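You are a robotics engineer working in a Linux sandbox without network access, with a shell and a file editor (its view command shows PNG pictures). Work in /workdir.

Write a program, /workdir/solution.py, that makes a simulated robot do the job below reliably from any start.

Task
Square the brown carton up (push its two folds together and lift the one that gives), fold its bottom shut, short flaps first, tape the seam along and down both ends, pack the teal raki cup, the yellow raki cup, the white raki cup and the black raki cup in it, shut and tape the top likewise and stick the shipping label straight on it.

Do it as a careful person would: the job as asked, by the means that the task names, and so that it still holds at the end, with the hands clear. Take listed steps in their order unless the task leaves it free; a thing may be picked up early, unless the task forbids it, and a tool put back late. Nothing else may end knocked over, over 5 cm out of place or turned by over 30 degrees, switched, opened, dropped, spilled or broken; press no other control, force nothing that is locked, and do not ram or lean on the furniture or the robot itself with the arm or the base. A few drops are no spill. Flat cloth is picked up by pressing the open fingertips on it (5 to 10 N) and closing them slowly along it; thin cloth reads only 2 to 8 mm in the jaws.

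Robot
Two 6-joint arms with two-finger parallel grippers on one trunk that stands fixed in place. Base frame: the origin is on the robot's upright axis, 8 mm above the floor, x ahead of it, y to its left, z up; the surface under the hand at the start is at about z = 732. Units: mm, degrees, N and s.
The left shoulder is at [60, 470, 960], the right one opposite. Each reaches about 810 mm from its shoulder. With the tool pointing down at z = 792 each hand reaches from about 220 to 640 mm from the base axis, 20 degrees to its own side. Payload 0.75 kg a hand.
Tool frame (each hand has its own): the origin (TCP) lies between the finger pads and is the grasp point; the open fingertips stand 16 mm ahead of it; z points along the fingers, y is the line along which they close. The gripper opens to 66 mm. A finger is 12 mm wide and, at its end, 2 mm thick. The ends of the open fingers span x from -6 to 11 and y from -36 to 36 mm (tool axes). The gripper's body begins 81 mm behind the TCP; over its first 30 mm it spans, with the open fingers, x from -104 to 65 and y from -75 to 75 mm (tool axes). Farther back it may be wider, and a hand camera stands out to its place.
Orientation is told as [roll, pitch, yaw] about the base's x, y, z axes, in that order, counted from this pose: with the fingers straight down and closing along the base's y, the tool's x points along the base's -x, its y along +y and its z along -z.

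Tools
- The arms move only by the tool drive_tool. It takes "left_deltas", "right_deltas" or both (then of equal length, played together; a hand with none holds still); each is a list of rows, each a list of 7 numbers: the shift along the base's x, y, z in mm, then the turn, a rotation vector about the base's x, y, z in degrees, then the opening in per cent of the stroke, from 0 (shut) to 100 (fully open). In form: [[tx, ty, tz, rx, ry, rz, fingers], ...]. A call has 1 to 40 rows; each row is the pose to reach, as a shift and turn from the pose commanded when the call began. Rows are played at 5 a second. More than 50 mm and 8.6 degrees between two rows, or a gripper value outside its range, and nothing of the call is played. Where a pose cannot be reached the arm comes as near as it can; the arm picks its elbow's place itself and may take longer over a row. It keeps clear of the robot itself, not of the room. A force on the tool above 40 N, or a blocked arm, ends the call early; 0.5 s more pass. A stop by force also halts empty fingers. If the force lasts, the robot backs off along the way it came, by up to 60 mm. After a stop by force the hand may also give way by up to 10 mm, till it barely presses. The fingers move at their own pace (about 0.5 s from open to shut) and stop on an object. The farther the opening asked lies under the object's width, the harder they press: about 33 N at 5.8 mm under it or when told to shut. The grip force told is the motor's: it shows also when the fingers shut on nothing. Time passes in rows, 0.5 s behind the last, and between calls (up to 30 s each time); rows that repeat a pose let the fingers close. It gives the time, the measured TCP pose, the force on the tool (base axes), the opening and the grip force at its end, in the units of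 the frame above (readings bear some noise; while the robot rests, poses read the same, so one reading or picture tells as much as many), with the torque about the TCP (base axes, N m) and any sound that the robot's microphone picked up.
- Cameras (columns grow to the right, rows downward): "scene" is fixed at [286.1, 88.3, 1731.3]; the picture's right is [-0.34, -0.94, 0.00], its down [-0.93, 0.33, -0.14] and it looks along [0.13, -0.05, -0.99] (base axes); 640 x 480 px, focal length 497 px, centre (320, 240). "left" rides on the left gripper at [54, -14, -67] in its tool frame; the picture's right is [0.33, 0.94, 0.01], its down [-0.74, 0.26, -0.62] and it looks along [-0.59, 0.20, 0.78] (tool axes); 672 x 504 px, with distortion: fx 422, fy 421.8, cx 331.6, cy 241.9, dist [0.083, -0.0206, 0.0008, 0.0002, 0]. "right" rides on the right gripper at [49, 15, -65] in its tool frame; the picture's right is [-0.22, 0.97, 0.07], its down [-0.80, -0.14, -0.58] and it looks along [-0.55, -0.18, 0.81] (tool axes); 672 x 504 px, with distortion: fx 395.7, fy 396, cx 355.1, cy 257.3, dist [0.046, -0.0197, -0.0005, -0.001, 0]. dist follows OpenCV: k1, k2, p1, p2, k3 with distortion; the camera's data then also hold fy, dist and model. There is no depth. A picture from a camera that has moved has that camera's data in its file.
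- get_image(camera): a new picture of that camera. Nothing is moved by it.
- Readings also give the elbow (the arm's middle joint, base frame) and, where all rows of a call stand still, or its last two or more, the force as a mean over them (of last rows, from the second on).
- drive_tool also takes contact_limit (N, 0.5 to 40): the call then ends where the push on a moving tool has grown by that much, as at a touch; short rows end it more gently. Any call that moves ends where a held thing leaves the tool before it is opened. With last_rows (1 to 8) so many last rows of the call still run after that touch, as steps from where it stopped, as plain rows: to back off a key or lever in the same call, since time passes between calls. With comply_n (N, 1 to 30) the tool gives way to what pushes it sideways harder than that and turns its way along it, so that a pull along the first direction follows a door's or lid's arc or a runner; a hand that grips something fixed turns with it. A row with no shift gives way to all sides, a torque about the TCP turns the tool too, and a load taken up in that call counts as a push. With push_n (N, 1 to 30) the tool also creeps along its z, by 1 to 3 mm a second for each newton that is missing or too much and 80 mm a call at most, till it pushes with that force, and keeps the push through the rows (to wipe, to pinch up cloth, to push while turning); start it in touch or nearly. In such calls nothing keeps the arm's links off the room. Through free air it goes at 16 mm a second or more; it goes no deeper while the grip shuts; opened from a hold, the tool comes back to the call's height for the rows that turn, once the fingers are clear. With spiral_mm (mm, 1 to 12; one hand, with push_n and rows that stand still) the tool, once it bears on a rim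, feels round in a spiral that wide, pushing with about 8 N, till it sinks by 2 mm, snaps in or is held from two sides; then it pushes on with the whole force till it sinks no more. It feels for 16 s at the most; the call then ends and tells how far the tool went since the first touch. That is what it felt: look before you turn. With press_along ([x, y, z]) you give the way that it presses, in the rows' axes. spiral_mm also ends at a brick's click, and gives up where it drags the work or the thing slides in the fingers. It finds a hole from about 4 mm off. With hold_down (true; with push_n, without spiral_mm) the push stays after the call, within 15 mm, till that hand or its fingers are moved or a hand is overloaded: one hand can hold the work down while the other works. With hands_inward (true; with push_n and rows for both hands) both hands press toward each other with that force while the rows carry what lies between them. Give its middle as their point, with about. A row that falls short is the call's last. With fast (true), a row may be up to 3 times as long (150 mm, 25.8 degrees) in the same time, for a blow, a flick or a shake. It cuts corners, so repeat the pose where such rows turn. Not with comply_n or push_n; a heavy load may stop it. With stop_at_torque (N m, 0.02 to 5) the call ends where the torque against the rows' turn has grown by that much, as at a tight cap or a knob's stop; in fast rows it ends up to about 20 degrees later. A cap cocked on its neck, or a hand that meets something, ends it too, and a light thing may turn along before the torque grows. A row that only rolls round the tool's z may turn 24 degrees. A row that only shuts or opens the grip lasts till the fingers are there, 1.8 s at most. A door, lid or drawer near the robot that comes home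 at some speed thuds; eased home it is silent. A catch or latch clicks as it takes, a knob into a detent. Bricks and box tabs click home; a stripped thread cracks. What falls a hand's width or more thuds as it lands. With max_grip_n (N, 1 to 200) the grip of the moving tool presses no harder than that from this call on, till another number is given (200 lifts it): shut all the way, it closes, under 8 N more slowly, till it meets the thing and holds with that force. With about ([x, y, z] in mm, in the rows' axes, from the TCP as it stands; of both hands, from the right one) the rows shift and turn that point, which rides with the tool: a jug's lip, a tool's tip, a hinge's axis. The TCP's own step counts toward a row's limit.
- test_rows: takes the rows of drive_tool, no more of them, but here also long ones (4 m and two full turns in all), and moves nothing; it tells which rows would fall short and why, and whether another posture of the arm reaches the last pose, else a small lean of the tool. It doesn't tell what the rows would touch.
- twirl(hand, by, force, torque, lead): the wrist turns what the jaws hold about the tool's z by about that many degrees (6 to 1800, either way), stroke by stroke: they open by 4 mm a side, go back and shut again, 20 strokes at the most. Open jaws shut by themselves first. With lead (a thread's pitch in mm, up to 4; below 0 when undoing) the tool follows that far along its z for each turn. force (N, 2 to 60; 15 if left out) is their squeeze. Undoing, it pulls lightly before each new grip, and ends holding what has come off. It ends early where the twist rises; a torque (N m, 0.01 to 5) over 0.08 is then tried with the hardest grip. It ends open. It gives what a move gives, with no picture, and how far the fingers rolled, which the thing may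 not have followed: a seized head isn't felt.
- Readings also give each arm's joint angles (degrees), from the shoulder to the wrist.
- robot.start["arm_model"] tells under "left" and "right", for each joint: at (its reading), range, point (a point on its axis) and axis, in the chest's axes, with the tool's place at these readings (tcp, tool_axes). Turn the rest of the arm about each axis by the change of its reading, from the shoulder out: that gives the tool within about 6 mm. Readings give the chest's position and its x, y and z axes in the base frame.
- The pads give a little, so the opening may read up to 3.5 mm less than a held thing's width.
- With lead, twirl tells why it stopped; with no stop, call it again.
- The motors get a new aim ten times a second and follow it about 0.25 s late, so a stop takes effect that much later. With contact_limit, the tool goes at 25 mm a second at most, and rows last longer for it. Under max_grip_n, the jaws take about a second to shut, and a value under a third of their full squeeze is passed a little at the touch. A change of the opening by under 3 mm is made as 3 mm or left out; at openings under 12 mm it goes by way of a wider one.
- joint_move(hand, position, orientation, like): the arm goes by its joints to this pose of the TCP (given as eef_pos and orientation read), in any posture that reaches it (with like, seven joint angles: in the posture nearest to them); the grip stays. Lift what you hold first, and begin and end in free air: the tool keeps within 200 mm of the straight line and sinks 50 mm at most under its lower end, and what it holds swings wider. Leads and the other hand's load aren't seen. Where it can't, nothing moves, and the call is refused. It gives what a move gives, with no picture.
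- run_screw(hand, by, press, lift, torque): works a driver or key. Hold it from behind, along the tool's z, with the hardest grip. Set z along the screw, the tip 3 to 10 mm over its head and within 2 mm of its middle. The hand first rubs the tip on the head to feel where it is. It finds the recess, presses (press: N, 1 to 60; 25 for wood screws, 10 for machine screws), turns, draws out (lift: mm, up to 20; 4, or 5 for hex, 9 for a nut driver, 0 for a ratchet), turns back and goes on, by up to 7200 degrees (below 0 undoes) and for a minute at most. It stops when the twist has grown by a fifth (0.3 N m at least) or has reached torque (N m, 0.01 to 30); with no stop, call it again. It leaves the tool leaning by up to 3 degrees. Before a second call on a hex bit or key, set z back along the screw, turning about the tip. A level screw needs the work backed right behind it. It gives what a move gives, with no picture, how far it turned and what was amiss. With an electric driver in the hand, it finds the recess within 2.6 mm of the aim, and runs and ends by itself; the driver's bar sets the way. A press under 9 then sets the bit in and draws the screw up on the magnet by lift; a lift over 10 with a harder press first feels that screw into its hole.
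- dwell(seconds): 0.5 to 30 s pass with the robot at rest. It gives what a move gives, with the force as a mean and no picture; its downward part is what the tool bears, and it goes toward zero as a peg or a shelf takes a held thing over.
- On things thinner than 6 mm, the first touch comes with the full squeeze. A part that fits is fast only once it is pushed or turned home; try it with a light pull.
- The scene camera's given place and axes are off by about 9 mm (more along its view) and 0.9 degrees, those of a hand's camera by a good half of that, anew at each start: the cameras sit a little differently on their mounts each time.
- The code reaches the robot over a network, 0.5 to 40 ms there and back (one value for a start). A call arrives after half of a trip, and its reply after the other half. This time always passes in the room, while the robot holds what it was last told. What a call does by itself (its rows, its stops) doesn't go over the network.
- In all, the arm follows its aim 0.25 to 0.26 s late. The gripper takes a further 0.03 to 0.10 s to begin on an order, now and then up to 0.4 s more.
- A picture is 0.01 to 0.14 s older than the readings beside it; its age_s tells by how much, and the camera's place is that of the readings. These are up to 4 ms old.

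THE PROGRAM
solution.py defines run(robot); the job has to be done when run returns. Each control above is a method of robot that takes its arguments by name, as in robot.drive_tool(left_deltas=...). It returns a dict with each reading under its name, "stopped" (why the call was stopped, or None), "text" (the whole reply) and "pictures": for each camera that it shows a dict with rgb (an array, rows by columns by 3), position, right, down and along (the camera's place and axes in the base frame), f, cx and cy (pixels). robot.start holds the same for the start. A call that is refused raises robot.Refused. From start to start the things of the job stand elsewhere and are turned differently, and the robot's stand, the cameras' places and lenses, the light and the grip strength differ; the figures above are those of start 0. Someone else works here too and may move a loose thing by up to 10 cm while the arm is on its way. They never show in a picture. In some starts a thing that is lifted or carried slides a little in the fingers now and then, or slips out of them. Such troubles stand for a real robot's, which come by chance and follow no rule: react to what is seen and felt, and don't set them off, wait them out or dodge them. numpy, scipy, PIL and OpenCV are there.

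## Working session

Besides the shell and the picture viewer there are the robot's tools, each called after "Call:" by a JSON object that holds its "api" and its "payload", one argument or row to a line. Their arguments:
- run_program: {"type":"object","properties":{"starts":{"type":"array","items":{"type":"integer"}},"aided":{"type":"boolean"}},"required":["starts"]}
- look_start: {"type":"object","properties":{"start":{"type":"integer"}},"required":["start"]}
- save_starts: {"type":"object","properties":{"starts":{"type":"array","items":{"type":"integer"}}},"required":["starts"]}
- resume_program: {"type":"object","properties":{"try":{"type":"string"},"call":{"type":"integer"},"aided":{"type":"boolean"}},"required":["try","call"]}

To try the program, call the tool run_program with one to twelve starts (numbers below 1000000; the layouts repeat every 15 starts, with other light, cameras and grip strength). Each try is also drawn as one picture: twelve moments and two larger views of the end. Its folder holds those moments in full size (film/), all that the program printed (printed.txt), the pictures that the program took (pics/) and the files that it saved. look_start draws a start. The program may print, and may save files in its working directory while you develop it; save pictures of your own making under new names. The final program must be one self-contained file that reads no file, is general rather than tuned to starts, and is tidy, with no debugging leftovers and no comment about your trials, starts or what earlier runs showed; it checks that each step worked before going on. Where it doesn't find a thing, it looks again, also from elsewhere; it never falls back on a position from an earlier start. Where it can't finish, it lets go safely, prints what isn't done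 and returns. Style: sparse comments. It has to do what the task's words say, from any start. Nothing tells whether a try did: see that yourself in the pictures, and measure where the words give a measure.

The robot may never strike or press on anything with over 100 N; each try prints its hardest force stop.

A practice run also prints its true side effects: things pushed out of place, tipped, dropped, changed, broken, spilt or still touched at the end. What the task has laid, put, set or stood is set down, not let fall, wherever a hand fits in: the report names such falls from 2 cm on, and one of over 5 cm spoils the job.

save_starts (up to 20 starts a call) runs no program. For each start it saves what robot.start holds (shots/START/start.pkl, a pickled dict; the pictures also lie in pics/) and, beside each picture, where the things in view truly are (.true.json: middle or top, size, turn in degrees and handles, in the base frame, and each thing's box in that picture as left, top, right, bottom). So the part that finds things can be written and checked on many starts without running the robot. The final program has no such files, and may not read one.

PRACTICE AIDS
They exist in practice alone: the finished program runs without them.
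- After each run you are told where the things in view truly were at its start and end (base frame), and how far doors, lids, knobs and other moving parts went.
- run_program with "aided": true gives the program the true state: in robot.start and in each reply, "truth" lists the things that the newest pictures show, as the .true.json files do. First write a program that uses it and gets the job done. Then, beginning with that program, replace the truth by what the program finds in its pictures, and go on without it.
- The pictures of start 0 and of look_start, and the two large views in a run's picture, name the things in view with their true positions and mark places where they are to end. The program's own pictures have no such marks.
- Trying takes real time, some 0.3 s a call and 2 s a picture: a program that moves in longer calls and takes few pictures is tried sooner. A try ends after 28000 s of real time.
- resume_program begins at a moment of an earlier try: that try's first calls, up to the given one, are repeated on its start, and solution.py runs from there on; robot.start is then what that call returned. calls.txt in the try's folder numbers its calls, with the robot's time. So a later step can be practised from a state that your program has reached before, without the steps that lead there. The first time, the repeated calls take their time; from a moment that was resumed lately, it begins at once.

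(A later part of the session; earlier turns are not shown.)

```bash
cd /workdir && cat src/50_things.py src/45_vision.py
```

```text
# ------------------------------------------------------------------ things

LEAFLET_SLOPE = 54.0
SLOTS = [stroke((x, end * 50, 12), (x, end * 110, 12)) for x in (42, 48) for end in (-1, 1)]

CUP_HEIGHT, CUP_RADIUS = 50.0, 24.0
CUP_BOXES = [([-21, -21, 0], [21, 21, 52])]
CUP_OUTLINE = [ring(0, 0, CUP_HEIGHT - 1, 21.7), ring(0, 0, CUP_HEIGHT - 1, 18)]
# Its edges: height, radius, the way that they face along the axis.
CUP_RINGS = ((0, 15.5, -1), (13.5, 24, -1), (38, 24.5, 0), (50, 22.7, 1))

# The gun's x runs along its handle, its y toward the side of the roll.
GUN_LIES = 29.0
GUN_MIDDLE, ROLLER = vec(114, 15, -2), vec(234, -33, 0)
GUN_OUTLINE = [ring(130, 26, 24.5, 54), ring(130, 26, 24.5, 38), ring(234, -33, 25, 12), rectangle(-61, -11, 66, 11, 12)]
GUN_IN_HAND = [ring(130, 26, 24.5, 54)[13:24], ring(130, 26, -22.5, 54)[17:24], stroke((71, -6, 13), (71, 6, 13)),
               stroke((55, 20, -25), (55, 40, -25))]
GUN_PLATE = [stroke(*vec([56, 160, 238, 231, 191, 56, 56], [40, 39, -31, -41, -31, -14, 40], -29))]
GUN_BOXES = [([-61, -12, -16], [70, 12, 16]), ([66, -28, -29], [184, 80, 29]), ([180, -45, -29], [246, 10, 29])]

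LABEL_LIES = 75.0
LABEL_OUTLINE = [rectangle(-57, -38, 57, 38, 0)]
FEEDER_BOXES = [([-35, -60, -75], [86, 60, 1]), ([-57, -38, -3], [57, 38, 1])]


def level(z, middle=(450, 80), half=(270, 600), cell=2.0):
    return grid(*[m + np.arange(-h, h + 1, cell) for m, h in zip(middle, half)], [z])[:, :, 0]


def find_leaflet(spots):
    """The frame in the middle of the leaflet's foot, its x pointing away from the robot."""
    spots = spots[(spots[:, 2] > 790) & (spots[:, 0] > 560)]
    yaws = np.arange(-40, 40, 0.5)
    feet = at(turn(2, -yaws), spots)
    feet[..., 0] -= (feet[..., 2] - 700) * cos(LEAFLET_SLOPE) / sin(LEAFLET_SLOPE)
    on = np.abs(feet[..., 0] - np.median(feet[..., 0], 1)[:, None]) < 3
    k = on.sum(1).argmax()
    x, y, _ = feet[k, on[k]].T
    return turn(2, yaws[k]) @ shift(x.mean(), np.percentile(y, [1, 99]).mean(), 700)


def bare_table(views, points):
    """Where most views show the table's own colour."""
    votes = -0.3
    for view in views:
        r, g, b = np.moveaxis(cv2.blur(view.tones, (3, 3)), 2, 0)
        grey = (r < 1.27 * b) & (b < 1.25 * r) & (g > 0.42)
        steep = unit(origin(view.pose) - points)[..., 2] ** 2
        votes += steep * view.sample(points, np.float32(1.5 * grey - 0.5) * view.clear)
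    return votes > 0


def brownness(view, backdrop):
    """1 where the picture shows card, -1 where it does not, 0 where that cannot be told."""
    r, g, b = np.moveaxis(cv2.blur(view.tones, (3, 3)), 2, 0)
    weight = np.clip((r - 1.27 * b) / 0.08, -1, 1)
    pixels = grid(np.arange(2, len(r), 4), np.arange(2, len(r.T), 4))[..., ::-1]
    far = at(view.pose, 3000 * view.bearings(pixels)).reshape(pixels.shape[:2] + (3,))
    doubtful = cv2.resize(np.uint8(hidden(backdrop, far, origin(view.pose))), r.shape[::-1]) > 0
    doubtful |= (r > 1.6 * g + 0.1) | (g > 2.1 * b + 0.15)
    return np.where(doubtful, np.minimum(weight, 0), weight) * view.clear


def agreement(views, backdrop, carton):
    """How well the carton covers the brown in the views (up to 1)."""
    weights = [brownness(view, backdrop) for view in views]
    brown, known = [np.maximum(w, 0) for w in weights], [np.abs(w) for w in weights]
    panels, around = [corners([(pose[None], half + more) for pose, half in carton.panels()]) for more in (0, 12)]
    inside = cover(views, brown, panels)[0]
    return inside / (cover(views, brown, around)[0] + cover(views, known, panels)[0] - inside + 500)


def fit_carton(views, backdrop, guesses, spread, wander=0):
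    """The carton that best covers the brown in the views, and how well it does.

    The spread is that of x, y, z, heading and shear. With wander it is also sought that far off.
    """
    weights = [brownness(view, backdrop) for view in views]
    small = [cv2.resize(weight, None, fx=0.25, fy=0.25, interpolation=cv2.INTER_AREA) for weight in weights]

    def varied(carton, values):
        pose = shift(origin(carton.pose) + values[..., :3]) @ turn(2, values[..., 3]) @ shift(-origin(carton.pose))
        loose = carton.shear > FLAT and not carton.sealed
        return carton.but(pose=pose @ carton.pose, shear=carton.shear + loose * values[..., 4])

    def covered(carton, values, maps):
        return cover(views, maps, corners(varied(carton, values).panels()))

    def improved(carton, maps, share, rounds):
        def score(values):
            return covered(carton, values, maps) - 40 * ((values / np.maximum(spread, 1)) ** 2).sum(1)
        return varied(carton, climb(score, np.zeros(5), share * vec(*spread), rounds))

    if wander:
        steps = np.arange(-wander, wander + 1, 30)
        tries = grid(steps, steps, [0], np.arange(-90, 90, 22.5), [0]).reshape(-1, 5)
        guesses = [varied(guess, tries[covered(guess, tries, small).argmax()]) for guess in guesses]
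    guesses = [improved(improved(guess, small, 1, 12), small, 0.6, 12) for guess in guesses]
    still = np.zeros((1, 5))
    carton = improved(max(guesses, key=lambda guess: covered(guess, still, small)), weights, 0.25, 16)
    return carton, agreement(views, backdrop, carton)


def find_flat_carton(views, backdrop, z, z_spread):
    guess = Carton.lying(place(430, 210, z, -90), FLAT)
    carton, fit = fit_carton(views, backdrop, [guess], (12, 12, z_spread, 8, 0), 240)
    middle = carton.pose @ turn(0, -90)
    bases = middle @ turn(2, vec(0, 180)) @ turn(0, 90) @ inv(Carton.lying(np.eye(4), FLAT).pose)
    return bases[contrast(views, SLOTS, bases).argmax()], fit


def sharpened(views, outline, pose, spread=(1.5, 1.5, 0, 1.5)):
    values = climb(lambda v: contrast(views, outline, pose @ place(*v.T)), np.zeros(4), vec(*spread), 10)
    return pose @ place(*values)


def colour_at(views, points):
    seen = np.vstack([view.sample(points[None], view.tones)[view.sample(points[None], view.clear) > 0]
                      for view in views])
    return np.median(seen, 0) + 0.01 if len(seen) else np.full(3, np.nan)


def taped(views, carton):
    """Whether tape, which is redder than card, shows all along the top seam and down both ends."""
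    seam = seam_of(carton)
    faces = [(seam @ shift((LENGTH / 2 + CARD) * end, 0, 0) @ turn(1, 90 * end), end * vec(10, 20, 30)) for end in (-1, 1)]
    for face, places in faces + [(seam, range(-85, 86, 17))]:
        view = max(views, key=lambda view: unit(origin(view.pose) - origin(face)) @ face[:3, 2])
        for s in places:
            on, beside = [colour_at([view], at(face, vec(s, y, 0))) for y in (np.r_[-14:15], np.r_[-55:-38, 38:55])]
            STATE.setdefault('red', []).append(round(100 * on[0] / on[1] / beside[0] * beside[1]) if on[0] + beside[0] > 0 else 0)  # DEV
            if on[0] / on[1] < 1.03 * beside[0] / beside[1]:
                return False
    return True


def find_gun(views, points):
    pose, fit = best_place(views, GUN_OUTLINE, points + (GUN_LIES + 22) * Z, np.arange(-180, 180, 2.0))
    return sharpened(views, GUN_OUTLINE, pose @ shift(0, 0, -22), (1.5, 1.5, 0, 0.7)), fit


def gun_grip(x, z, pitch):
    """A hand on the gun's handle, in the gun's frame."""
    return shift(x, 0, z) @ turn(1, 90 + pitch) @ turn(2, 180)


def find_grip(own, others, hand):
    """How the gun has slid and swung in the hand, from that hand's view and others of its plate."""
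    def score(values):
        poses = hand @ inv(shift(0, values[:, 3], 0) @ gun_grip(*values.T[:3]))
        return contrast([own], GUN_IN_HAND, poses) + 2 * contrast(others, GUN_PLATE, poses, 2)

    for view in (own, *others):
        view.unmask()
    tries = grid(np.arange(20, 61, 1.5), np.arange(-9, 10, 1.5), np.arange(22, 66, 1.0), [-3, 0]).reshape(-1, 4)
    best = climb(score, tries[score(tries).argmax()], vec(1, 1, 1, 1))
    return shift(0, best[3], 0) @ gun_grip(*best[:3]), score(best[None])[0]


def find_label(views, points):
    pose, fit = best_place(views, LABEL_OUTLINE, points, np.arange(-90, 90, 3.0))
    return sharpened(views, LABEL_OUTLINE, pose), fit


def label_pinch(s, aside, h, pitch, askew):
    """A hand on the label's end, in the label's frame."""
    return pointing(vec(s, aside, h), 0, pitch, 90) @ shift(TIP) @ turn(1, askew) @ shift(-TIP)


def find_pinch(view, hand):
    """How far the label has slid along and aside and turned in the hand, and how well it shows."""
    def poses(values):
        s, aside, askew, droop = values.T
        return hand @ inv(label_pinch(s - 43, aside, 0, -droop, askew))

    def score(values, reach):
        margin = at(poses(values), rectangle(-53, -35, 53, 35, 0))
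        return contrast([view], LABEL_OUTLINE, poses(values), reach) - view.sample(margin, brown).mean(-1)

    view.unmask()
    brown = np.float32(view.tones[..., 0] > 1.3 * view.tones[..., 2])
    tries = grid(np.arange(-12, 7, 3), np.arange(-12, 13, 3), np.arange(-40, 41, 2), [16]).reshape(-1, 4)
    best = climb(lambda values: score(values, 1.2), tries[score(tries, 3).argmax()], vec(1.5, 1.5, 1.5, 3))
    return best[:3], score(best[None], 1.2)[0]


def cup_name(colour):
    r, g, b = colour
    if g > 1.35 * r + 0.03:
        return "teal"
    if r > 1.7 * b + 0.08:
        return "yellow"
    return "white" if g > 0.45 else "black"


def find_cup(views, points, name, taken):
    """The foot of the upright cup of that colour, outside the boxes that are taken, and how well it shows."""
    fit, _ = search(views, CUP_OUTLINE, points + (CUP_HEIGHT - 1) * Z, [0])
    fit[gap_to(taken, points + 25 * Z) < 10] = 0
    peaks = np.argwhere((fit == ndimage.maximum_filter(fit, 21)) & (fit > 0.15))
    for k in sorted(map(tuple, peaks), key=lambda k: -fit[k])[:6]:
        foot = sharpened(views, CUP_OUTLINE, shift(points[k]), (1, 1, 0, 0))
        if cup_name(colour_at(views, at(foot, ring(0, 0, CUP_HEIGHT, 19.8)))) == name:
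            return foot, fit[k]
    return None, 0


def cup_likeness(views, poses, reach):
    """How sharply the views show a cup's edges, and its brown sleeve between them, at each of the poses."""
    z, radius, end = np.repeat(CUP_RINGS, 24, 0).T
    out = vec(cos(15 * np.arange(len(z))), sin(15 * np.arange(len(z))), 0)
    points, tangents = at(poses, radius[:, None] * out + z[:, None] * Z), along(poses, np.cross(Z, out))
    sleeve = at(poses, 24 * out + (17 + 0.35 * z[:, None]) * Z)
    total, count = 0, 20
    for view in views:
        eye = unit(origin(view.pose) - points)
        side, face = (along(poses, out) * eye).sum(-1) > 0, end * (poses[:, None, :3, 2] * eye).sum(-1) > 0.5
        seen = (side | face) * view.sample(points, view.clear)
        shades = cv2.GaussianBlur(np.log(view.tones + 0.08), (0, 0), 0.7 * reach)
        a, b = [view.sample(points + step * unit(np.cross(tangents, eye)), shades) for step in (-reach, reach)]
        not_brown = view.sample(sleeve, np.float32(view.tones[..., 0] < 1.5 * view.tones[..., 2]))
        total, count = total + (seen * (np.tanh(1.5 * norm(a - b)) - 0.5 * side * not_brown)).sum(-1), count + seen.sum(-1)
    return total / count


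def tumbled(x, y, z, yaw, tilt):
    """A cup over a point of the table, its mouth tilted from up toward the yaw."""
    return place(x, y, z + CUP_RADIUS, yaw) @ turn(1, tilt) @ shift(0, 0, -CUP_HEIGHT / 2)


def tilt_of(cup):
    return 90 - 90 * round(cup[2, 2])


def find_fallen_cup(views, points):
    """The pose of a cup that lies or stands, either way up, at one of the points, and how well it shows."""
    turns = [(yaw, 90) for yaw in range(0, 360, 12)] + [(0, 0), (0, 180)]
    tries = [np.c_[points, np.tile(angles, (len(points), 1))] for angles in turns]
    fits = [cup_likeness(views, tumbled(*values.T), 2.5) for values in tries]
    best = np.array([climb(lambda v: cup_likeness(views, tumbled(*v.T), 1.2), tries[k][fits[k].argmax()], vec(2, 2, 0.5, 4, 1), 10)
                     for k in np.argsort(np.max(fits, 1))[-6:]])
    fits = cup_likeness(views, tumbled(*best.T), 1.2)
    STATE['fits'] = np.c_[best, 100 * fits]  # DEV
    x, y, _, yaw, tilt = best[fits.argmax()]
    return tumbled(x, y, points[0, 2], yaw, 90 * round(tilt / 90)), fits.max()


def brown_spot(views, backdrop, points, allowed):
    """The allowed point of a grid that the views agree most to be brown, and how much they do."""
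    seen = [view.sample(points, brownness(view, backdrop)) for view in views]
    brown = allowed * ndimage.gaussian_filter(np.sum(seen, 0) / (np.abs(seen).sum(0) + 0.5), 2)
    return points[np.unravel_index(brown.argmax(), brown.shape)], brown.max()
# ------------------------------------------------------------------ vision

CORNERS = grid([-1, 1], [-1, 1], [-1, 1]).reshape(-1, 3)


def corners(boxes):
    return [at(pose, CORNERS * half) for pose, half in boxes]


def ring(x, y, z, radius):
    angles = np.arange(0, 361, 10)
    return vec(x + radius * cos(angles), y + radius * sin(angles), z)


def stroke(*points):
    return np.vstack([np.linspace(a, b, int(norm(np.subtract(b, a)) / 4) + 2) for a, b in zip(points, points[1:])])


def rectangle(x0, y0, x1, y1, z):
    return stroke((x0, y0, z), (x1, y0, z), (x1, y1, z), (x0, y1, z), (x0, y0, z))


def edges(outline):
    """The middles and directions of the short pieces that make up a list of lines."""
    a, b = np.vstack([line[:-1] for line in outline]), np.vstack([line[1:] for line in outline])
    long = norm(b - a) > 0.1
    return (a + b)[long] / 2, unit(b - a)[long]


def climb(score, start, spread, rounds=16, count=50):
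    """The values near start that score best; score rates many rows of values at once."""
    random = np.random.default_rng(0)
    best, scatter = np.zeros(len(start)), np.eye(len(start))
    for _ in range(rounds):
        tries = random.multivariate_normal(best, scatter, count)
        good = tries[np.argsort(score(start + tries * spread))[-count // 5:]]
        scatter = 0.5 * scatter + 0.5 * (good - best).T @ (good - best) / len(good)
        best = good.mean(0)
    return start + best * spread


def edge_map(views, points):
    """Edges that the views agree on in a level grid of points, as complex numbers of twice their angle."""
    total, count = 0, 0.7
    for view in views:
        seen = ndimage.binary_erosion(view.sample(points, view.clear) > 0, iterations=2)
        picture = view.sample(points, cv2.GaussianBlur(np.sqrt(view.tones), (0, 0), 1))
        slope = (cv2.Sobel(picture, -1, 0, 1) + 1j * cv2.Sobel(picture, -1, 1, 0)) ** 2
        slope = slope.mean(-1)
        total, count = total + seen * slope / (np.abs(slope) + 0.04), count + seen
    return total / count


def search(views, outline, points, yaws):
    """How well the outline fits at each of a level grid of points, and at which of the yaws."""
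    found = edge_map(views, points)
    cell = points[1, 0, 0] - points[0, 0, 0]
    middles, directions = edges(outline)
    reach = int(norm(middles[:, :2]).max() / cell) + 3
    fits = []
    for yaw in yaws:
        where, d = np.round(at(turn(2, yaw), middles) / cell).astype(int) + reach, along(turn(2, yaw), directions)
        stamp = np.zeros((2 * reach + 1,) * 2, complex)
        np.add.at(stamp, (where[:, 0], where[:, 1]), (d[:, 1] + 1j * d[:, 0]) ** 2 / len(d))
        fits.append(ndimage.gaussian_filter(fftconvolve(found, stamp[::-1, ::-1], "same").real, 0.6))
    return np.max(fits, 0), np.asarray(yaws)[np.argmax(fits, 0)]


def best_place(views, outline, points, yaws):
    fit, yaw = search(views, outline, points, yaws)
    k = np.unravel_index(fit.argmax(), fit.shape)
    return place(*points[k], yaw[k]), fit[k]


def contrast(views, outline, poses, reach=0.8):
    """How sharply the pictures change across a level outline at each of the poses."""
    middles, directions = edges(outline)
    sides = [at(poses, middles + side * np.cross(directions, Z)) for side in (-reach, reach)]
    total = 0
    for view in views:
        inner, outer = [np.sqrt(view.sample(side, view.tones)) for side in sides]
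        total += (np.tanh(3 * norm(inner - outer)) * view.sample(sides[0], view.clear)).mean(-1)
    return total / len(views)


def cover(views, weights, solids):
    """The sum of each view's weights under the outline of convex solids, for many tries of them at once."""
    total = np.zeros(len(solids[0]))
    for view, weight in zip(views, weights):
        scale = len(weight) / len(view.rgb)
        drawn = [np.int32(((view.project(solid) + 0.5) * scale - 0.5) * 16) for solid in solids]
        for k in range(len(total)):
            mask = np.zeros(weight.shape, np.uint8)
            for solid in drawn:
                cv2.fillConvexPoly(mask, cv2.convexHull(solid[k]), 1, shift=4)
            total[k] += cv2.mean(weight, mask)[0] * cv2.countNonZero(mask) / scale ** 2
    return total
```

```bash
cd /workdir && cat src/25_motion.py src/60_holds.py src/40_carton.py
```

```text
# ------------------------------------------------------------------ motion

def shape_gap(a, b):
    return (norm(a[0][..., :, None, :] - b[0][..., None, :, :]) - a[1][:, None] - b[1]).min((-1, -2))


def route(start, end, detours, weights, clearance, wanted):
    """The shortest way by some of the detours that keeps the wanted clearance, but near its ends."""
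    nodes = np.vstack([start, end, detours])
    first, last = clearance(nodes[:2]) - 2

    def free(q):
        near_ends = np.minimum(first + 0.1 * norm((q - start) * weights), last + 0.1 * norm((q - end) * weights))
        return clearance(q) >= np.minimum(wanted, near_ends)

    nodes = nodes[free(nodes) | (np.arange(len(nodes)) < 2)]
    lengths = norm((nodes[:, None] - nodes) * weights) + 10
    checked = set()
    for _ in range(1500):
        before = dijkstra(lengths, indices=1, return_predecessors=True)[1]
        if before[0] < 0:
            break
        way = [0]
        while way[-1] != 1:
            way.append(before[way[-1]])
        for a, b in set(zip(way, way[1:])) - checked:
            if not free(np.linspace(nodes[a], nodes[b], int(lengths[a, b] / 12) + 3)[1:-1]).all():
                lengths[a, b] = lengths[b, a] = 0
                break
            checked.add((a, b))
        else:
            return nodes[way]
    return None


class Motion:
    """Moves the arms through a room that is known as named lists of boxes."""

    def __init__(self, robot):
        self.robot = robot
        self.left, self.right = self.arms = [Arm(name, robot.start) for name in ("left", "right")]
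        self.room = {"trunk": [box(np.eye(4), [-400, -650, 780], [200, 650, 840]),
                               box(np.eye(4), [-400, -650, 600], [110, 650, 780])]}
        self.heard, self.blind = "", []
        self.random = np.random.default_rng(0)

    def take(self, reply):
        self.heard += " ".join(line for line in reply["text"].split("\n") if line.startswith("heard"))
        for arm in self.arms:
            arm.read(reply)
        return reply

    def other(self, arm):
        return self.right if arm is self.left else self.left

    def obstacles(self, ignore=()):
        return [b for name, boxes in self.room.items() if name not in ignore for b in boxes]

    def clearance(self, arm, q, opening, ignore=()):
        shape, other = arm.shape(q, opening), self.other(arm)
        gap = (gap_to(self.obstacles(ignore), shape[0]) - shape[1]).min(-1)
        return gap if "arm" in ignore else np.minimum(gap, shape_gap(shape, other.shape(other.goal, other.opening)))

    def rate(self, arm, poses, opening, ignore=(), rolls=(0, 180)):
        """How easily the hand passes through the poses (below 0: not), and its joint angles at the first."""
        poses = np.reshape(poses, (-1, 4, 4))
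        dense = np.concatenate([poses[:1]] + [between(A, B, int(distance(A, B) / 15) + 1)
                                              for A, B in zip(poses, poses[1:])])
        rated = []
        for roll, bent in itertools.product(rolls, (1, -1)):
            q = arm.ik(dense @ turn(2, roll), bent)
            ease = min(arm.margin(q).min(), 45 - np.abs(np.diff(q, axis=0)).max(initial=0), 15)
            if ease > -2:
                # The shapes are generous, so a slight overlap will do where nothing else does.
                gap = self.clearance(arm, q, arm.width if arm.held else opening, ignore).min()
                ease = min(ease, max(gap, gap / 3.5))
            rated.append((ease - roll / 60 - 0.01 * np.abs(q[0] - arm.goal).max(), ease, q[0]))
        return max(rated, key=lambda r: r[0])[1:]

    def choose(self, arm, options, opening, ignore=(), rolls=(0, 180)):
        """Of {key: poses}, the easiest one's key and first joint angles; earlier ones and near ones go first."""
        rated = []
        for rank, (key, poses) in enumerate(options.items()):
            ease, q = self.rate(arm, poses, opening, ignore, rolls)
            if ease > -2:
                rated.append((ease - 4 * rank / len(options) - 0.01 * np.abs(q - arm.goal).max(), key, q))
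        if not rated:
            raise Failed(f"the {arm.name} hand has no room to work")
        return max(rated, key=lambda r: r[0])[1:]

    def play(self, paths, **options):
        """Plays rows of (joint angles, opening, push) on one arm or on both."""
        self.heard = ""
        state = {arm: (arm.aim, arm.goal, arm.sense, arm.opening, arm.push) for arm in paths}
        rows = []
        for k in range(max(len(path) for path in paths.values())):
            before, state = state, {}
            for arm, path in paths.items():
                q, opening, push = path[min(k, len(path) - 1)]
                sense = np.clip(before[arm][2] + (q - before[arm][1]) / 0.08, -1, 1)
                state[arm] = (arm.command(q, sense, push), q, sense, opening, push)
            parts = int(max(distance(before[arm][0], state[arm][0]) for arm in paths) / 33) + 1
            aims = {arm: between(before[arm][0], state[arm][0], parts) for arm in paths}
            rows += [{arm: (aims[arm][i],) + state[arm][1:] for arm in paths} for i in range(parts)]
        for first in range(0, len(rows), 40):
            batch = rows[first:first + 40]
            deltas = {arm.name + "_deltas": [
                np.r_[difference(arm.aim, row[arm][0]), np.clip(row[arm][3] / STROKE * 100, 0, 100)].tolist()
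                for row in batch] for arm in paths}
            reply = self.take(self.robot.drive_tool(**deltas, **options))
            for arm in paths:
                arm.aim, arm.goal, arm.sense, arm.opening, arm.push = batch[-1][arm]
            short = [arm for arm in paths if arm.name + " hand out of reach" in reply["text"]]
            for arm in short:
                arm.anchored = False
            if reply["stopped"] or any(distance(arm.pose, arm.target) > 20 for arm in short):
                for arm in paths:
                    arm.halt()
                raise Failed(reply["stopped"]) if reply["stopped"] else FellShort("a hand fell short")

    def move(self, *legs, step=25, **options):
        """Moves the hands along their legs together, by up to step mm a row."""
        paths = {leg.arm: [] for leg in legs}
        here = {leg.arm: leg.arm.target for leg in legs}
        for k in range(len(legs[0].poses)):
            count = int(max(distance(here[leg.arm], leg.poses[k]) for leg in legs) / step) + 1
            for arm, poses, opening, pushes in legs:
                angles = arm.ik(between(here[arm], poses[k], count))
                if arm.margin(angles).min() < min(-2, arm.margin(arm.goal) - 1):
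                    raise Failed(f"the {arm.name} hand cannot reach {origin(poses[k]).round()}")
                paths[arm] += [(q, opening, pushes[k]) for q in angles]
                here[arm] = poses[k]
        self.play(paths, **options)

    def open(self, arm, opening, **options):
        self.play({arm: [(arm.goal, opening, arm.push)] * 3}, **options)

    def grasp(self, arm, what, least, most, force=200):
        self.open(arm, 0, max_grip_n=force)
        self.robot.log('grasp', what, arm.name, arm.width)  # DEV
        if not least <= arm.width <= most:
            raise Failed(f"the {arm.name} hand missed the {what}")

    def back_off(self, arm):
        """Lets go of a flap and draws the hand back from whatever it touches."""
        if self.clearance(arm, arm.goal, arm.width) < 20:
            self.move(arm.to(arm.pose), step=10)
            if not arm.held and arm.width > arm.opening + 1:
                self.open(arm, min(arm.width + 35, STROKE))
            ways = [arm.target @ shift(0, 0, -70), shift(0, 0, 30) @ arm.target @ shift(0, 0, -40), shift(0, 0, 60) @ arm.target]
            self.move(arm.to(max(ways, key=lambda pose: min(arm.margin(arm.ik(pose)), 1))), step=8)

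    def way(self, arm, end, opening):
        """Joint angles that lead clear of everything from where the arm is to end."""
        detours = [arm.ik(shift(0, 0, up) @ arm.fk(q) @ shift(0, 0, -back), np.sign(q[4]))
                   for q in (arm.goal, end) for up in (0, 40, 100, 180) for back in (0, 40, 100)]
        mixed = arm.goal + (end - arm.goal) * self.random.uniform(0, 1, (150, 6))
        mixed += self.random.normal([-5, -15, -5, 0, 0, 0], [15, 15, 15, 15, 20, 15], mixed.shape)
        detours = np.vstack([detours, mixed])
        for wanted in (30, 15, 5):
            found = route(arm.goal, end, detours[arm.margin(detours) > 2], vec(9, 9, 7, 3, 4, 2),
                          lambda q: self.clearance(arm, q, max(opening, arm.width)), wanted)
            if found is not None:
                return found
        raise Failed(f"the {arm.name} hand finds no free way")

    def go(self, arm, end, opening=None, step=7, tries=3):
        """Takes the arm to these joint angles by a free way."""
        opening = arm.opening if opening is None else opening
        nodes = self.way(arm, end, opening)
        angles = []
        for a, b in zip(nodes, nodes[1:]):
            q = np.linspace(a, b, int(np.abs(b - a).max() / step) + 2)[1:]
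            if a[4] * b[4] < 0:
                # A straight wrist cannot tell roll from twist, so both rest while it passes through.
                q = np.linspace(a, b, 2 * len(q) + 1)[1:]
                moving = np.cumsum(np.r_[np.abs(q[:-1, 4]) > 10, True])
                q[:, 3::2] = a[3::2] + np.outer(moving / moving[-1], (b - a)[3::2])
                q = q[np.abs(q[:, 4]) > 2]
            angles += list(q)
        try:
            self.play({arm: [(q, opening, np.zeros(6)) for q in angles]})
        except FellShort:
            if tries == 1:
                raise
            arm.goal = np.r_[arm.q[:4], np.copysign(14, end[4]) if abs(arm.q[4]) < 10 else arm.q[4], arm.q[5]]
            self.anchor(arm)
            return self.go(arm, end, opening, step, tries - 1)
        if not arm.anchored or np.abs(arm.q - end).max() > 8:
            self.anchor(arm)

    def reach(self, arm, options, opening, touching=(), rolls=(0, 180), step=7):
        """Goes to where a list of poses begins, or the easiest of {key: poses}, ready to follow it."""
        key, q = self.choose(arm, options if isinstance(options, dict) else {0: options}, opening, touching, rolls)
        self.go(arm, q, opening, step=step)
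        return key

    def anchor(self, arm):
        """Rows count from the commanded pose, so make that a known one."""
        aim = arm.command(arm.goal, arm.sense, arm.push)
        angles = Rotation.from_matrix(aim[:3, :3] @ np.diag([-1, 1, -1])).as_euler("xyz", degrees=True)
        try:
            self.take(self.robot.joint_move(hand=arm.name, position=origin(aim).tolist(),
                                            orientation=angles.tolist(), like=np.insert(arm.goal, 2, 0).tolist()))
            arm.aim, arm.anchored = aim, True
        except self.robot.Refused:
            arm.aim = arm.command(arm.q, arm.sense, arm.push)
        if np.abs(arm.q - arm.goal).max() > 20:
            arm.halt()
            raise Failed(f"the {arm.name} arm did not get to its place")

    def face(self, arm, target, offset, opening=STROKE):
        """Turns the hand's camera on the target from about that offset."""
        for spread in (70, 80, 100, 130):
            stray = np.vstack([np.zeros(3), self.random.normal(0, 25, (20, 3)), self.random.normal(0, spread, (60, 3))])
            cameras = np.array([frame(target + eye, -eye, vec(0.3, 0.2, 1)) for eye in offset + stray])
            poses = cameras[:, None] @ turn(2, np.arange(0, 360, 20)) @ turn(0, -10) @ inv(arm.mount)
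            q = np.array([arm.ik(poses, bent) for bent in (1, -1)])
            cost = (norm((q - arm.goal) * [1, 1, 1, 0.5, 0.5, 0.4]) * 0.3 + norm(stray)[:, None])[arm.margin(q) > 6]
            q = q[arm.margin(q) > 6]
            free = self.clearance(arm, q, opening) > 20
            if free.any():
                return self.go(arm, q[free][cost[free].argmin()], opening)
        raise Failed(f"the {arm.name} hand cannot look at {np.round(target)}")

    def settle(self, arm):
        for _ in range(4):
            before = arm.told
            self.take(self.robot.dwell(seconds=0.5))
            if distance(before, arm.told) < 0.6:
                return

    def picture(self, arm):
        self.settle(arm)
        return View(self.robot.get_image(camera=arm.name)["pictures"][arm.name], arm, self.other(arm), self.blind)

    def look(self, arm, target, offset, opening=STROKE):
        self.face(arm, target, offset, opening)
        return self.picture(arm)
# ------------------------------------------------- how the hands take hold

TAPING_PITCH = 49
GUN_HOLDS = {pitch: shift(0, 0, vec(110, 0)) @ gun_grip(49, 0, pitch) for pitch in (TAPING_PITCH, 57, 66, 75, 85)}
GUN_SHAPE = np.array([[x, 0, 0, 18] for x in range(-50, 70, 25)] + [[205, -15, 0, 27], [234, -33, 0, 20]]
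                     + [[130 + 30 * cos(a), 26 + 30 * sin(a), 0, 33] for a in range(0, 360, 60)])
CUP_SHAPE = [[0, 0, z, 25] for z in (17, 33)]
LABEL_SHAPE = [[x, 0, z, 25] for x in (-20, 20) for z in (25, 60, 95)]

# The roller's way: along the seam, above the top, the gun's lean, its push along and up.
TAPE_READY = np.array([[-150, 0, -12, 0, 0], [-122, -39, -29, 0, 0]])
TAPE_UP = np.array([[-110, -15, -29, 4.5, 2], [-110, 0, -28, 4.5, 2], [-109, 14, -27, 3, 2], [-99, 17, -25, 3, 1],
                    [-99, 12, -23, 3, -5], [-88, 12, -20, 2, -13]])
TAPE_ON = np.array([[-70, 12, -5, 1, -10], [-30, 12, 10, 1, -10], [30, 12, 25, 1, -10], [75, 12, 42, 1, -10],
                    [90, 12, 52, 1, -9], [104, 16, 60, 1, -1], [115, 12, 66, 1, 0], [115, -4, 66, 0.5, -1],
                    [110, -5, 66, -3, -1], [110, -18, 66, -4, -1], [110, -30, 66, -4, -1]])
TAPE_OFF = np.array([[130, -30, 50, 0, 0], [170, -20, 50, 0, 0], [170, 60, 30, 0, 0]])


# The way of the fingertips that hold the label: along it from its middle, above it, their pitch.
LABEL_PEEL = np.array([[-78, 40], [-70, 0], [-43, 0], [-45, 3], [-60, 10], [-85, 30], [-100, 70], [-100, 110]])
LABEL_LAY = np.array([[-39, 80, 10], [-37, 45, 5], [-37, 35, 5], [-38, 28, 8], [-39, 20, 13], [-40, 12, 20], [-41, 8, 27],
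                      [-70, 9, 27], [-100, 60, 27]])


def poke(base, u, w, side, lean, opening, tilt=0):
    """A hand leaning in from one side (1: right), its lower fingertip u along and w above the base."""
    return base @ shift(u, 0, w) @ turn(0, tilt) @ pointing([0, 0, 0], 90 + 90 * side, 90 - lean, 90 * side) \
        @ shift(0, opening / 2, 0)


def left_fold(base, gap=0, up=0):
    return poke(base, -LENGTH / 2 - 1.5 - gap, up, -1, 45, 0)


def right_fold(base, shear, lean=20, tilt=0, gap=0, up=0):
    return poke(base, LENGTH / 2 + WIDTH * cos(shear) + gap, CARD + WIDTH * sin(shear) + up, 1, lean, STROKE, tilt)


def lip_pinch(carton, slant, fold=0, pitch=0, back=0, side=BACK):
    """The fingers on both faces of an open long flap, in its middle, slanting in from the left."""
    hand = frame([0, 0, 0], [(1 - side) * sin(slant), -cos(slant), 0], X) @ shift(0, 0, -back)
    return carton.flap(side, fold) @ shift(0, 56, 0) @ turn(0, pitch) @ hand


def dab(arm, points):
    """The fingertips on the points, as steeply as the arm can reach them."""
    out = (points - arm.shoulder)[..., :2]
    pitch = np.interp(norm(out), [590, 650, 710], [78, 63, 49])
    return pointing(points, atan2(out[..., 1], out[..., 0]), pitch, 90 * arm.sign)


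def tipping(start, end, angles, foot, lift):
    """Poses of a carton that goes from one spot to another as it tips (0: mouth up, 90: lying, 180: mouth down)."""
    spots = np.concatenate([[start], between(start, end, len(angles) - 1)])
    heights = np.maximum(foot * cos(angles), -OPEN_HEIGHT * cos(angles)) + (WIDTH / 2 + CARD) * sin(angles)
    return spots @ shift(0, 0, heights + lift) @ turn(0, angles)


def short_push(carton, side, fold, gap=0):
    """One finger's pad on the outside of a short flap; the finger's side would slide on it."""
    out, sign = carton.wall(side)[:3, 2], 2 - side
    return pointing(at(carton.flap(side, fold), [0, 60, 2 + gap]), atan2(-out[1], -out[0]), 55,
                    sign * np.interp(fold, [45, 85], [90, 118])) @ shift(0, 11 * sign, 0)


def short_hold(carton, fold, gap=0):
    """Both fingertips on the right flap, from far out."""
    return pointing(at(carton.flap(RIGHT, fold), [0, 40, 5 + gap]), heading(carton.pose) + 180, 30)


def short_span(carton, fold, gap=0):
    """From above, with one fingertip on each short flap."""
    x, y = carton.pose[:3, 0], carton.pose[:3, 1]
    return frame(at(carton.flap(LEFT, fold), [0, 62.5, 2 + gap]) + 34 * x - 5 * y, -Z, y) @ shift(-TIP)


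def long_pinch(carton, side, fold, slant, back=0):
    """The fingers on both faces of a long flap, near its corner."""
    return carton.flap(side, fold) @ frame([77, 52, 0], [-sin(slant), -cos(slant), 0], -Y) @ shift(0, 0, -back)


def clasp(carton, around, gap):
    """Both fingertips on the left wall, steeply enough for their pads to grip it."""
    return carton.wall(LEFT) @ pointing(vec(max(-45, 25 * sin(around) - 61), 0, 3 + gap), around, 77)


def pivot(carton, askew, pitch, gap):
    """The shut fingers opposite the clasp, for the carton to turn about."""
    return pointing(origin(carton.wall(RIGHT) @ shift(45, 0, 5 + gap)), heading(carton.pose) + 180 + askew, pitch)


def seam_of(carton):
    """The frame in the middle of the shut mouth, its x toward the left wall."""
    return carton.pose @ place(0, 0, SHUT_HEIGHT, 180)


def press(seam, s, aside, h, askew, pitch):
    return seam @ pointing(vec(s, aside, h + 6 * cos(pitch)), askew, pitch)


def gun_on(seam, s, h, lean):
    return seam @ shift(s, 0, h) @ turn(1, lean) @ frame([0, 0, 0], Y, -Z) @ shift(-ROLLER)


def cup_pinch(side, tilt):
    """The fingers on both sides of a cup's wall, toward the cup's y (side 1) or -y."""
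    return shift(0, 19.5 * side, CUP_HEIGHT - 1) @ turn(1, 180 - tilt) @ shift(-TIP[0], 0, 0)


def cup_clasp(slant, roll, spin=0):
    """The fingers round a cup's sleeve, slanting from its mouth (0) toward its foot (180)."""
    return shift(0, 0, 27) @ turn(2, spin) @ turn(1, 180 - slant) @ turn(2, roll) @ shift(0, 0, -4 - abs(spin) / 5)


CUP_RIGHTING = [cup_clasp(43, 0), cup_clasp(48, 180)]


def cup_berth(carton, berth):
    """A cup's way down to its place in the carton, leaning so that the gripper misses the flaps."""
    u, w = np.sign(berth)
    spot = carton.pose @ place(*berth, 6 - SHUT_HEIGHT, 90 * w)
    return spot @ shift(0, 0, vec(180, 110, 25, 3)) @ turn(0, -6 * u * w) @ turn(1, vec(6, 3, 0, 0))
# ------------------------------------------------------------------ carton

LENGTH, WIDTH, CARD, FLAP = 190.0, 140.0, 3.5, 70.8
SHUT_HEIGHT, OPEN_HEIGHT = 47.5, 116.4
FRONT, RIGHT, BACK, LEFT = SIDES = range(4)
CREASES = (45.7, 41.7, 45.7, 41.7)
FLAT = 2.0
# The folds to which the flaps spring back: the short ones creased, then the front one, then all.
CREASED, HALF_SHUT, SHUT, TAPED = (0, 56, 0, 56), (41, 87, 5, 87), (48, 87, 48, 87), (90, 90, 90, 90)


class Carton:
    """Its frame lies in the middle: x toward the right wall, y toward the back wall, z toward the mouth.

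    The mouth is the end that is worked on. The folds are its four flaps' angles; the other end is open or sealed.
    """

    def __init__(self, pose, shear, folds=(0, 0, 0, 0), sealed=False):
        self.pose, self.shear, self.folds, self.sealed = pose, shear, np.array(folds, float), sealed

    @staticmethod
    def lying(base, shear):
        """The carton with the middle of its front wall on base and the mouth toward that frame's -y."""
        return Carton(base @ shift(WIDTH / 2 * cos(shear), 0, CARD + WIDTH / 2 * sin(shear)) @ turn(0, 90), shear)

    @property
    def base(self):
        return self.wall(FRONT) @ turn(0, 180) @ shift(0, 0, -CARD / 2)

    @property
    def foot(self):
        return SHUT_HEIGHT if self.sealed else OPEN_HEIGHT

    def but(self, **changes):
        return Carton(**{**vars(self), **changes})

    def wall(self, side):
        """The frame in the middle of a wall's card: z outward, y toward the mouth."""
        if side % 2:
            middle = place(LENGTH / 2, 0, 0, self.shear)
        else:
            middle = shift(-WIDTH / 2 * vec(cos(self.shear), sin(self.shear), 0))
        return self.pose @ turn(2, side // 2 * 180) @ middle @ turn(0, 90) @ shift(0, 0, CARD / 2)

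    def flap(self, side, fold=None, end=1):
        """The frame in the middle of a flap's crease: z outward, y toward its free edge."""
        fold = self.folds[..., side] if fold is None else fold
        return self.wall(side) @ turn(2, 90 - 90 * end) @ shift(0, CREASES[side], 0) @ turn(0, -fold)

    def panels(self):
        boxes = []
        for side in SIDES:
            half = vec((WIDTH if side % 2 else LENGTH) / 2, CREASES[side], CARD / 2)
            boxes.append((self.wall(side), half))
            for hinge in (self.flap(side), self.flap(side, 90 * self.sealed, -1)):
                boxes.append((hinge @ shift(0, FLAP / 2, 0), vec(half[0] - 2.9, FLAP / 2, CARD / 2)))
        return boxes
```

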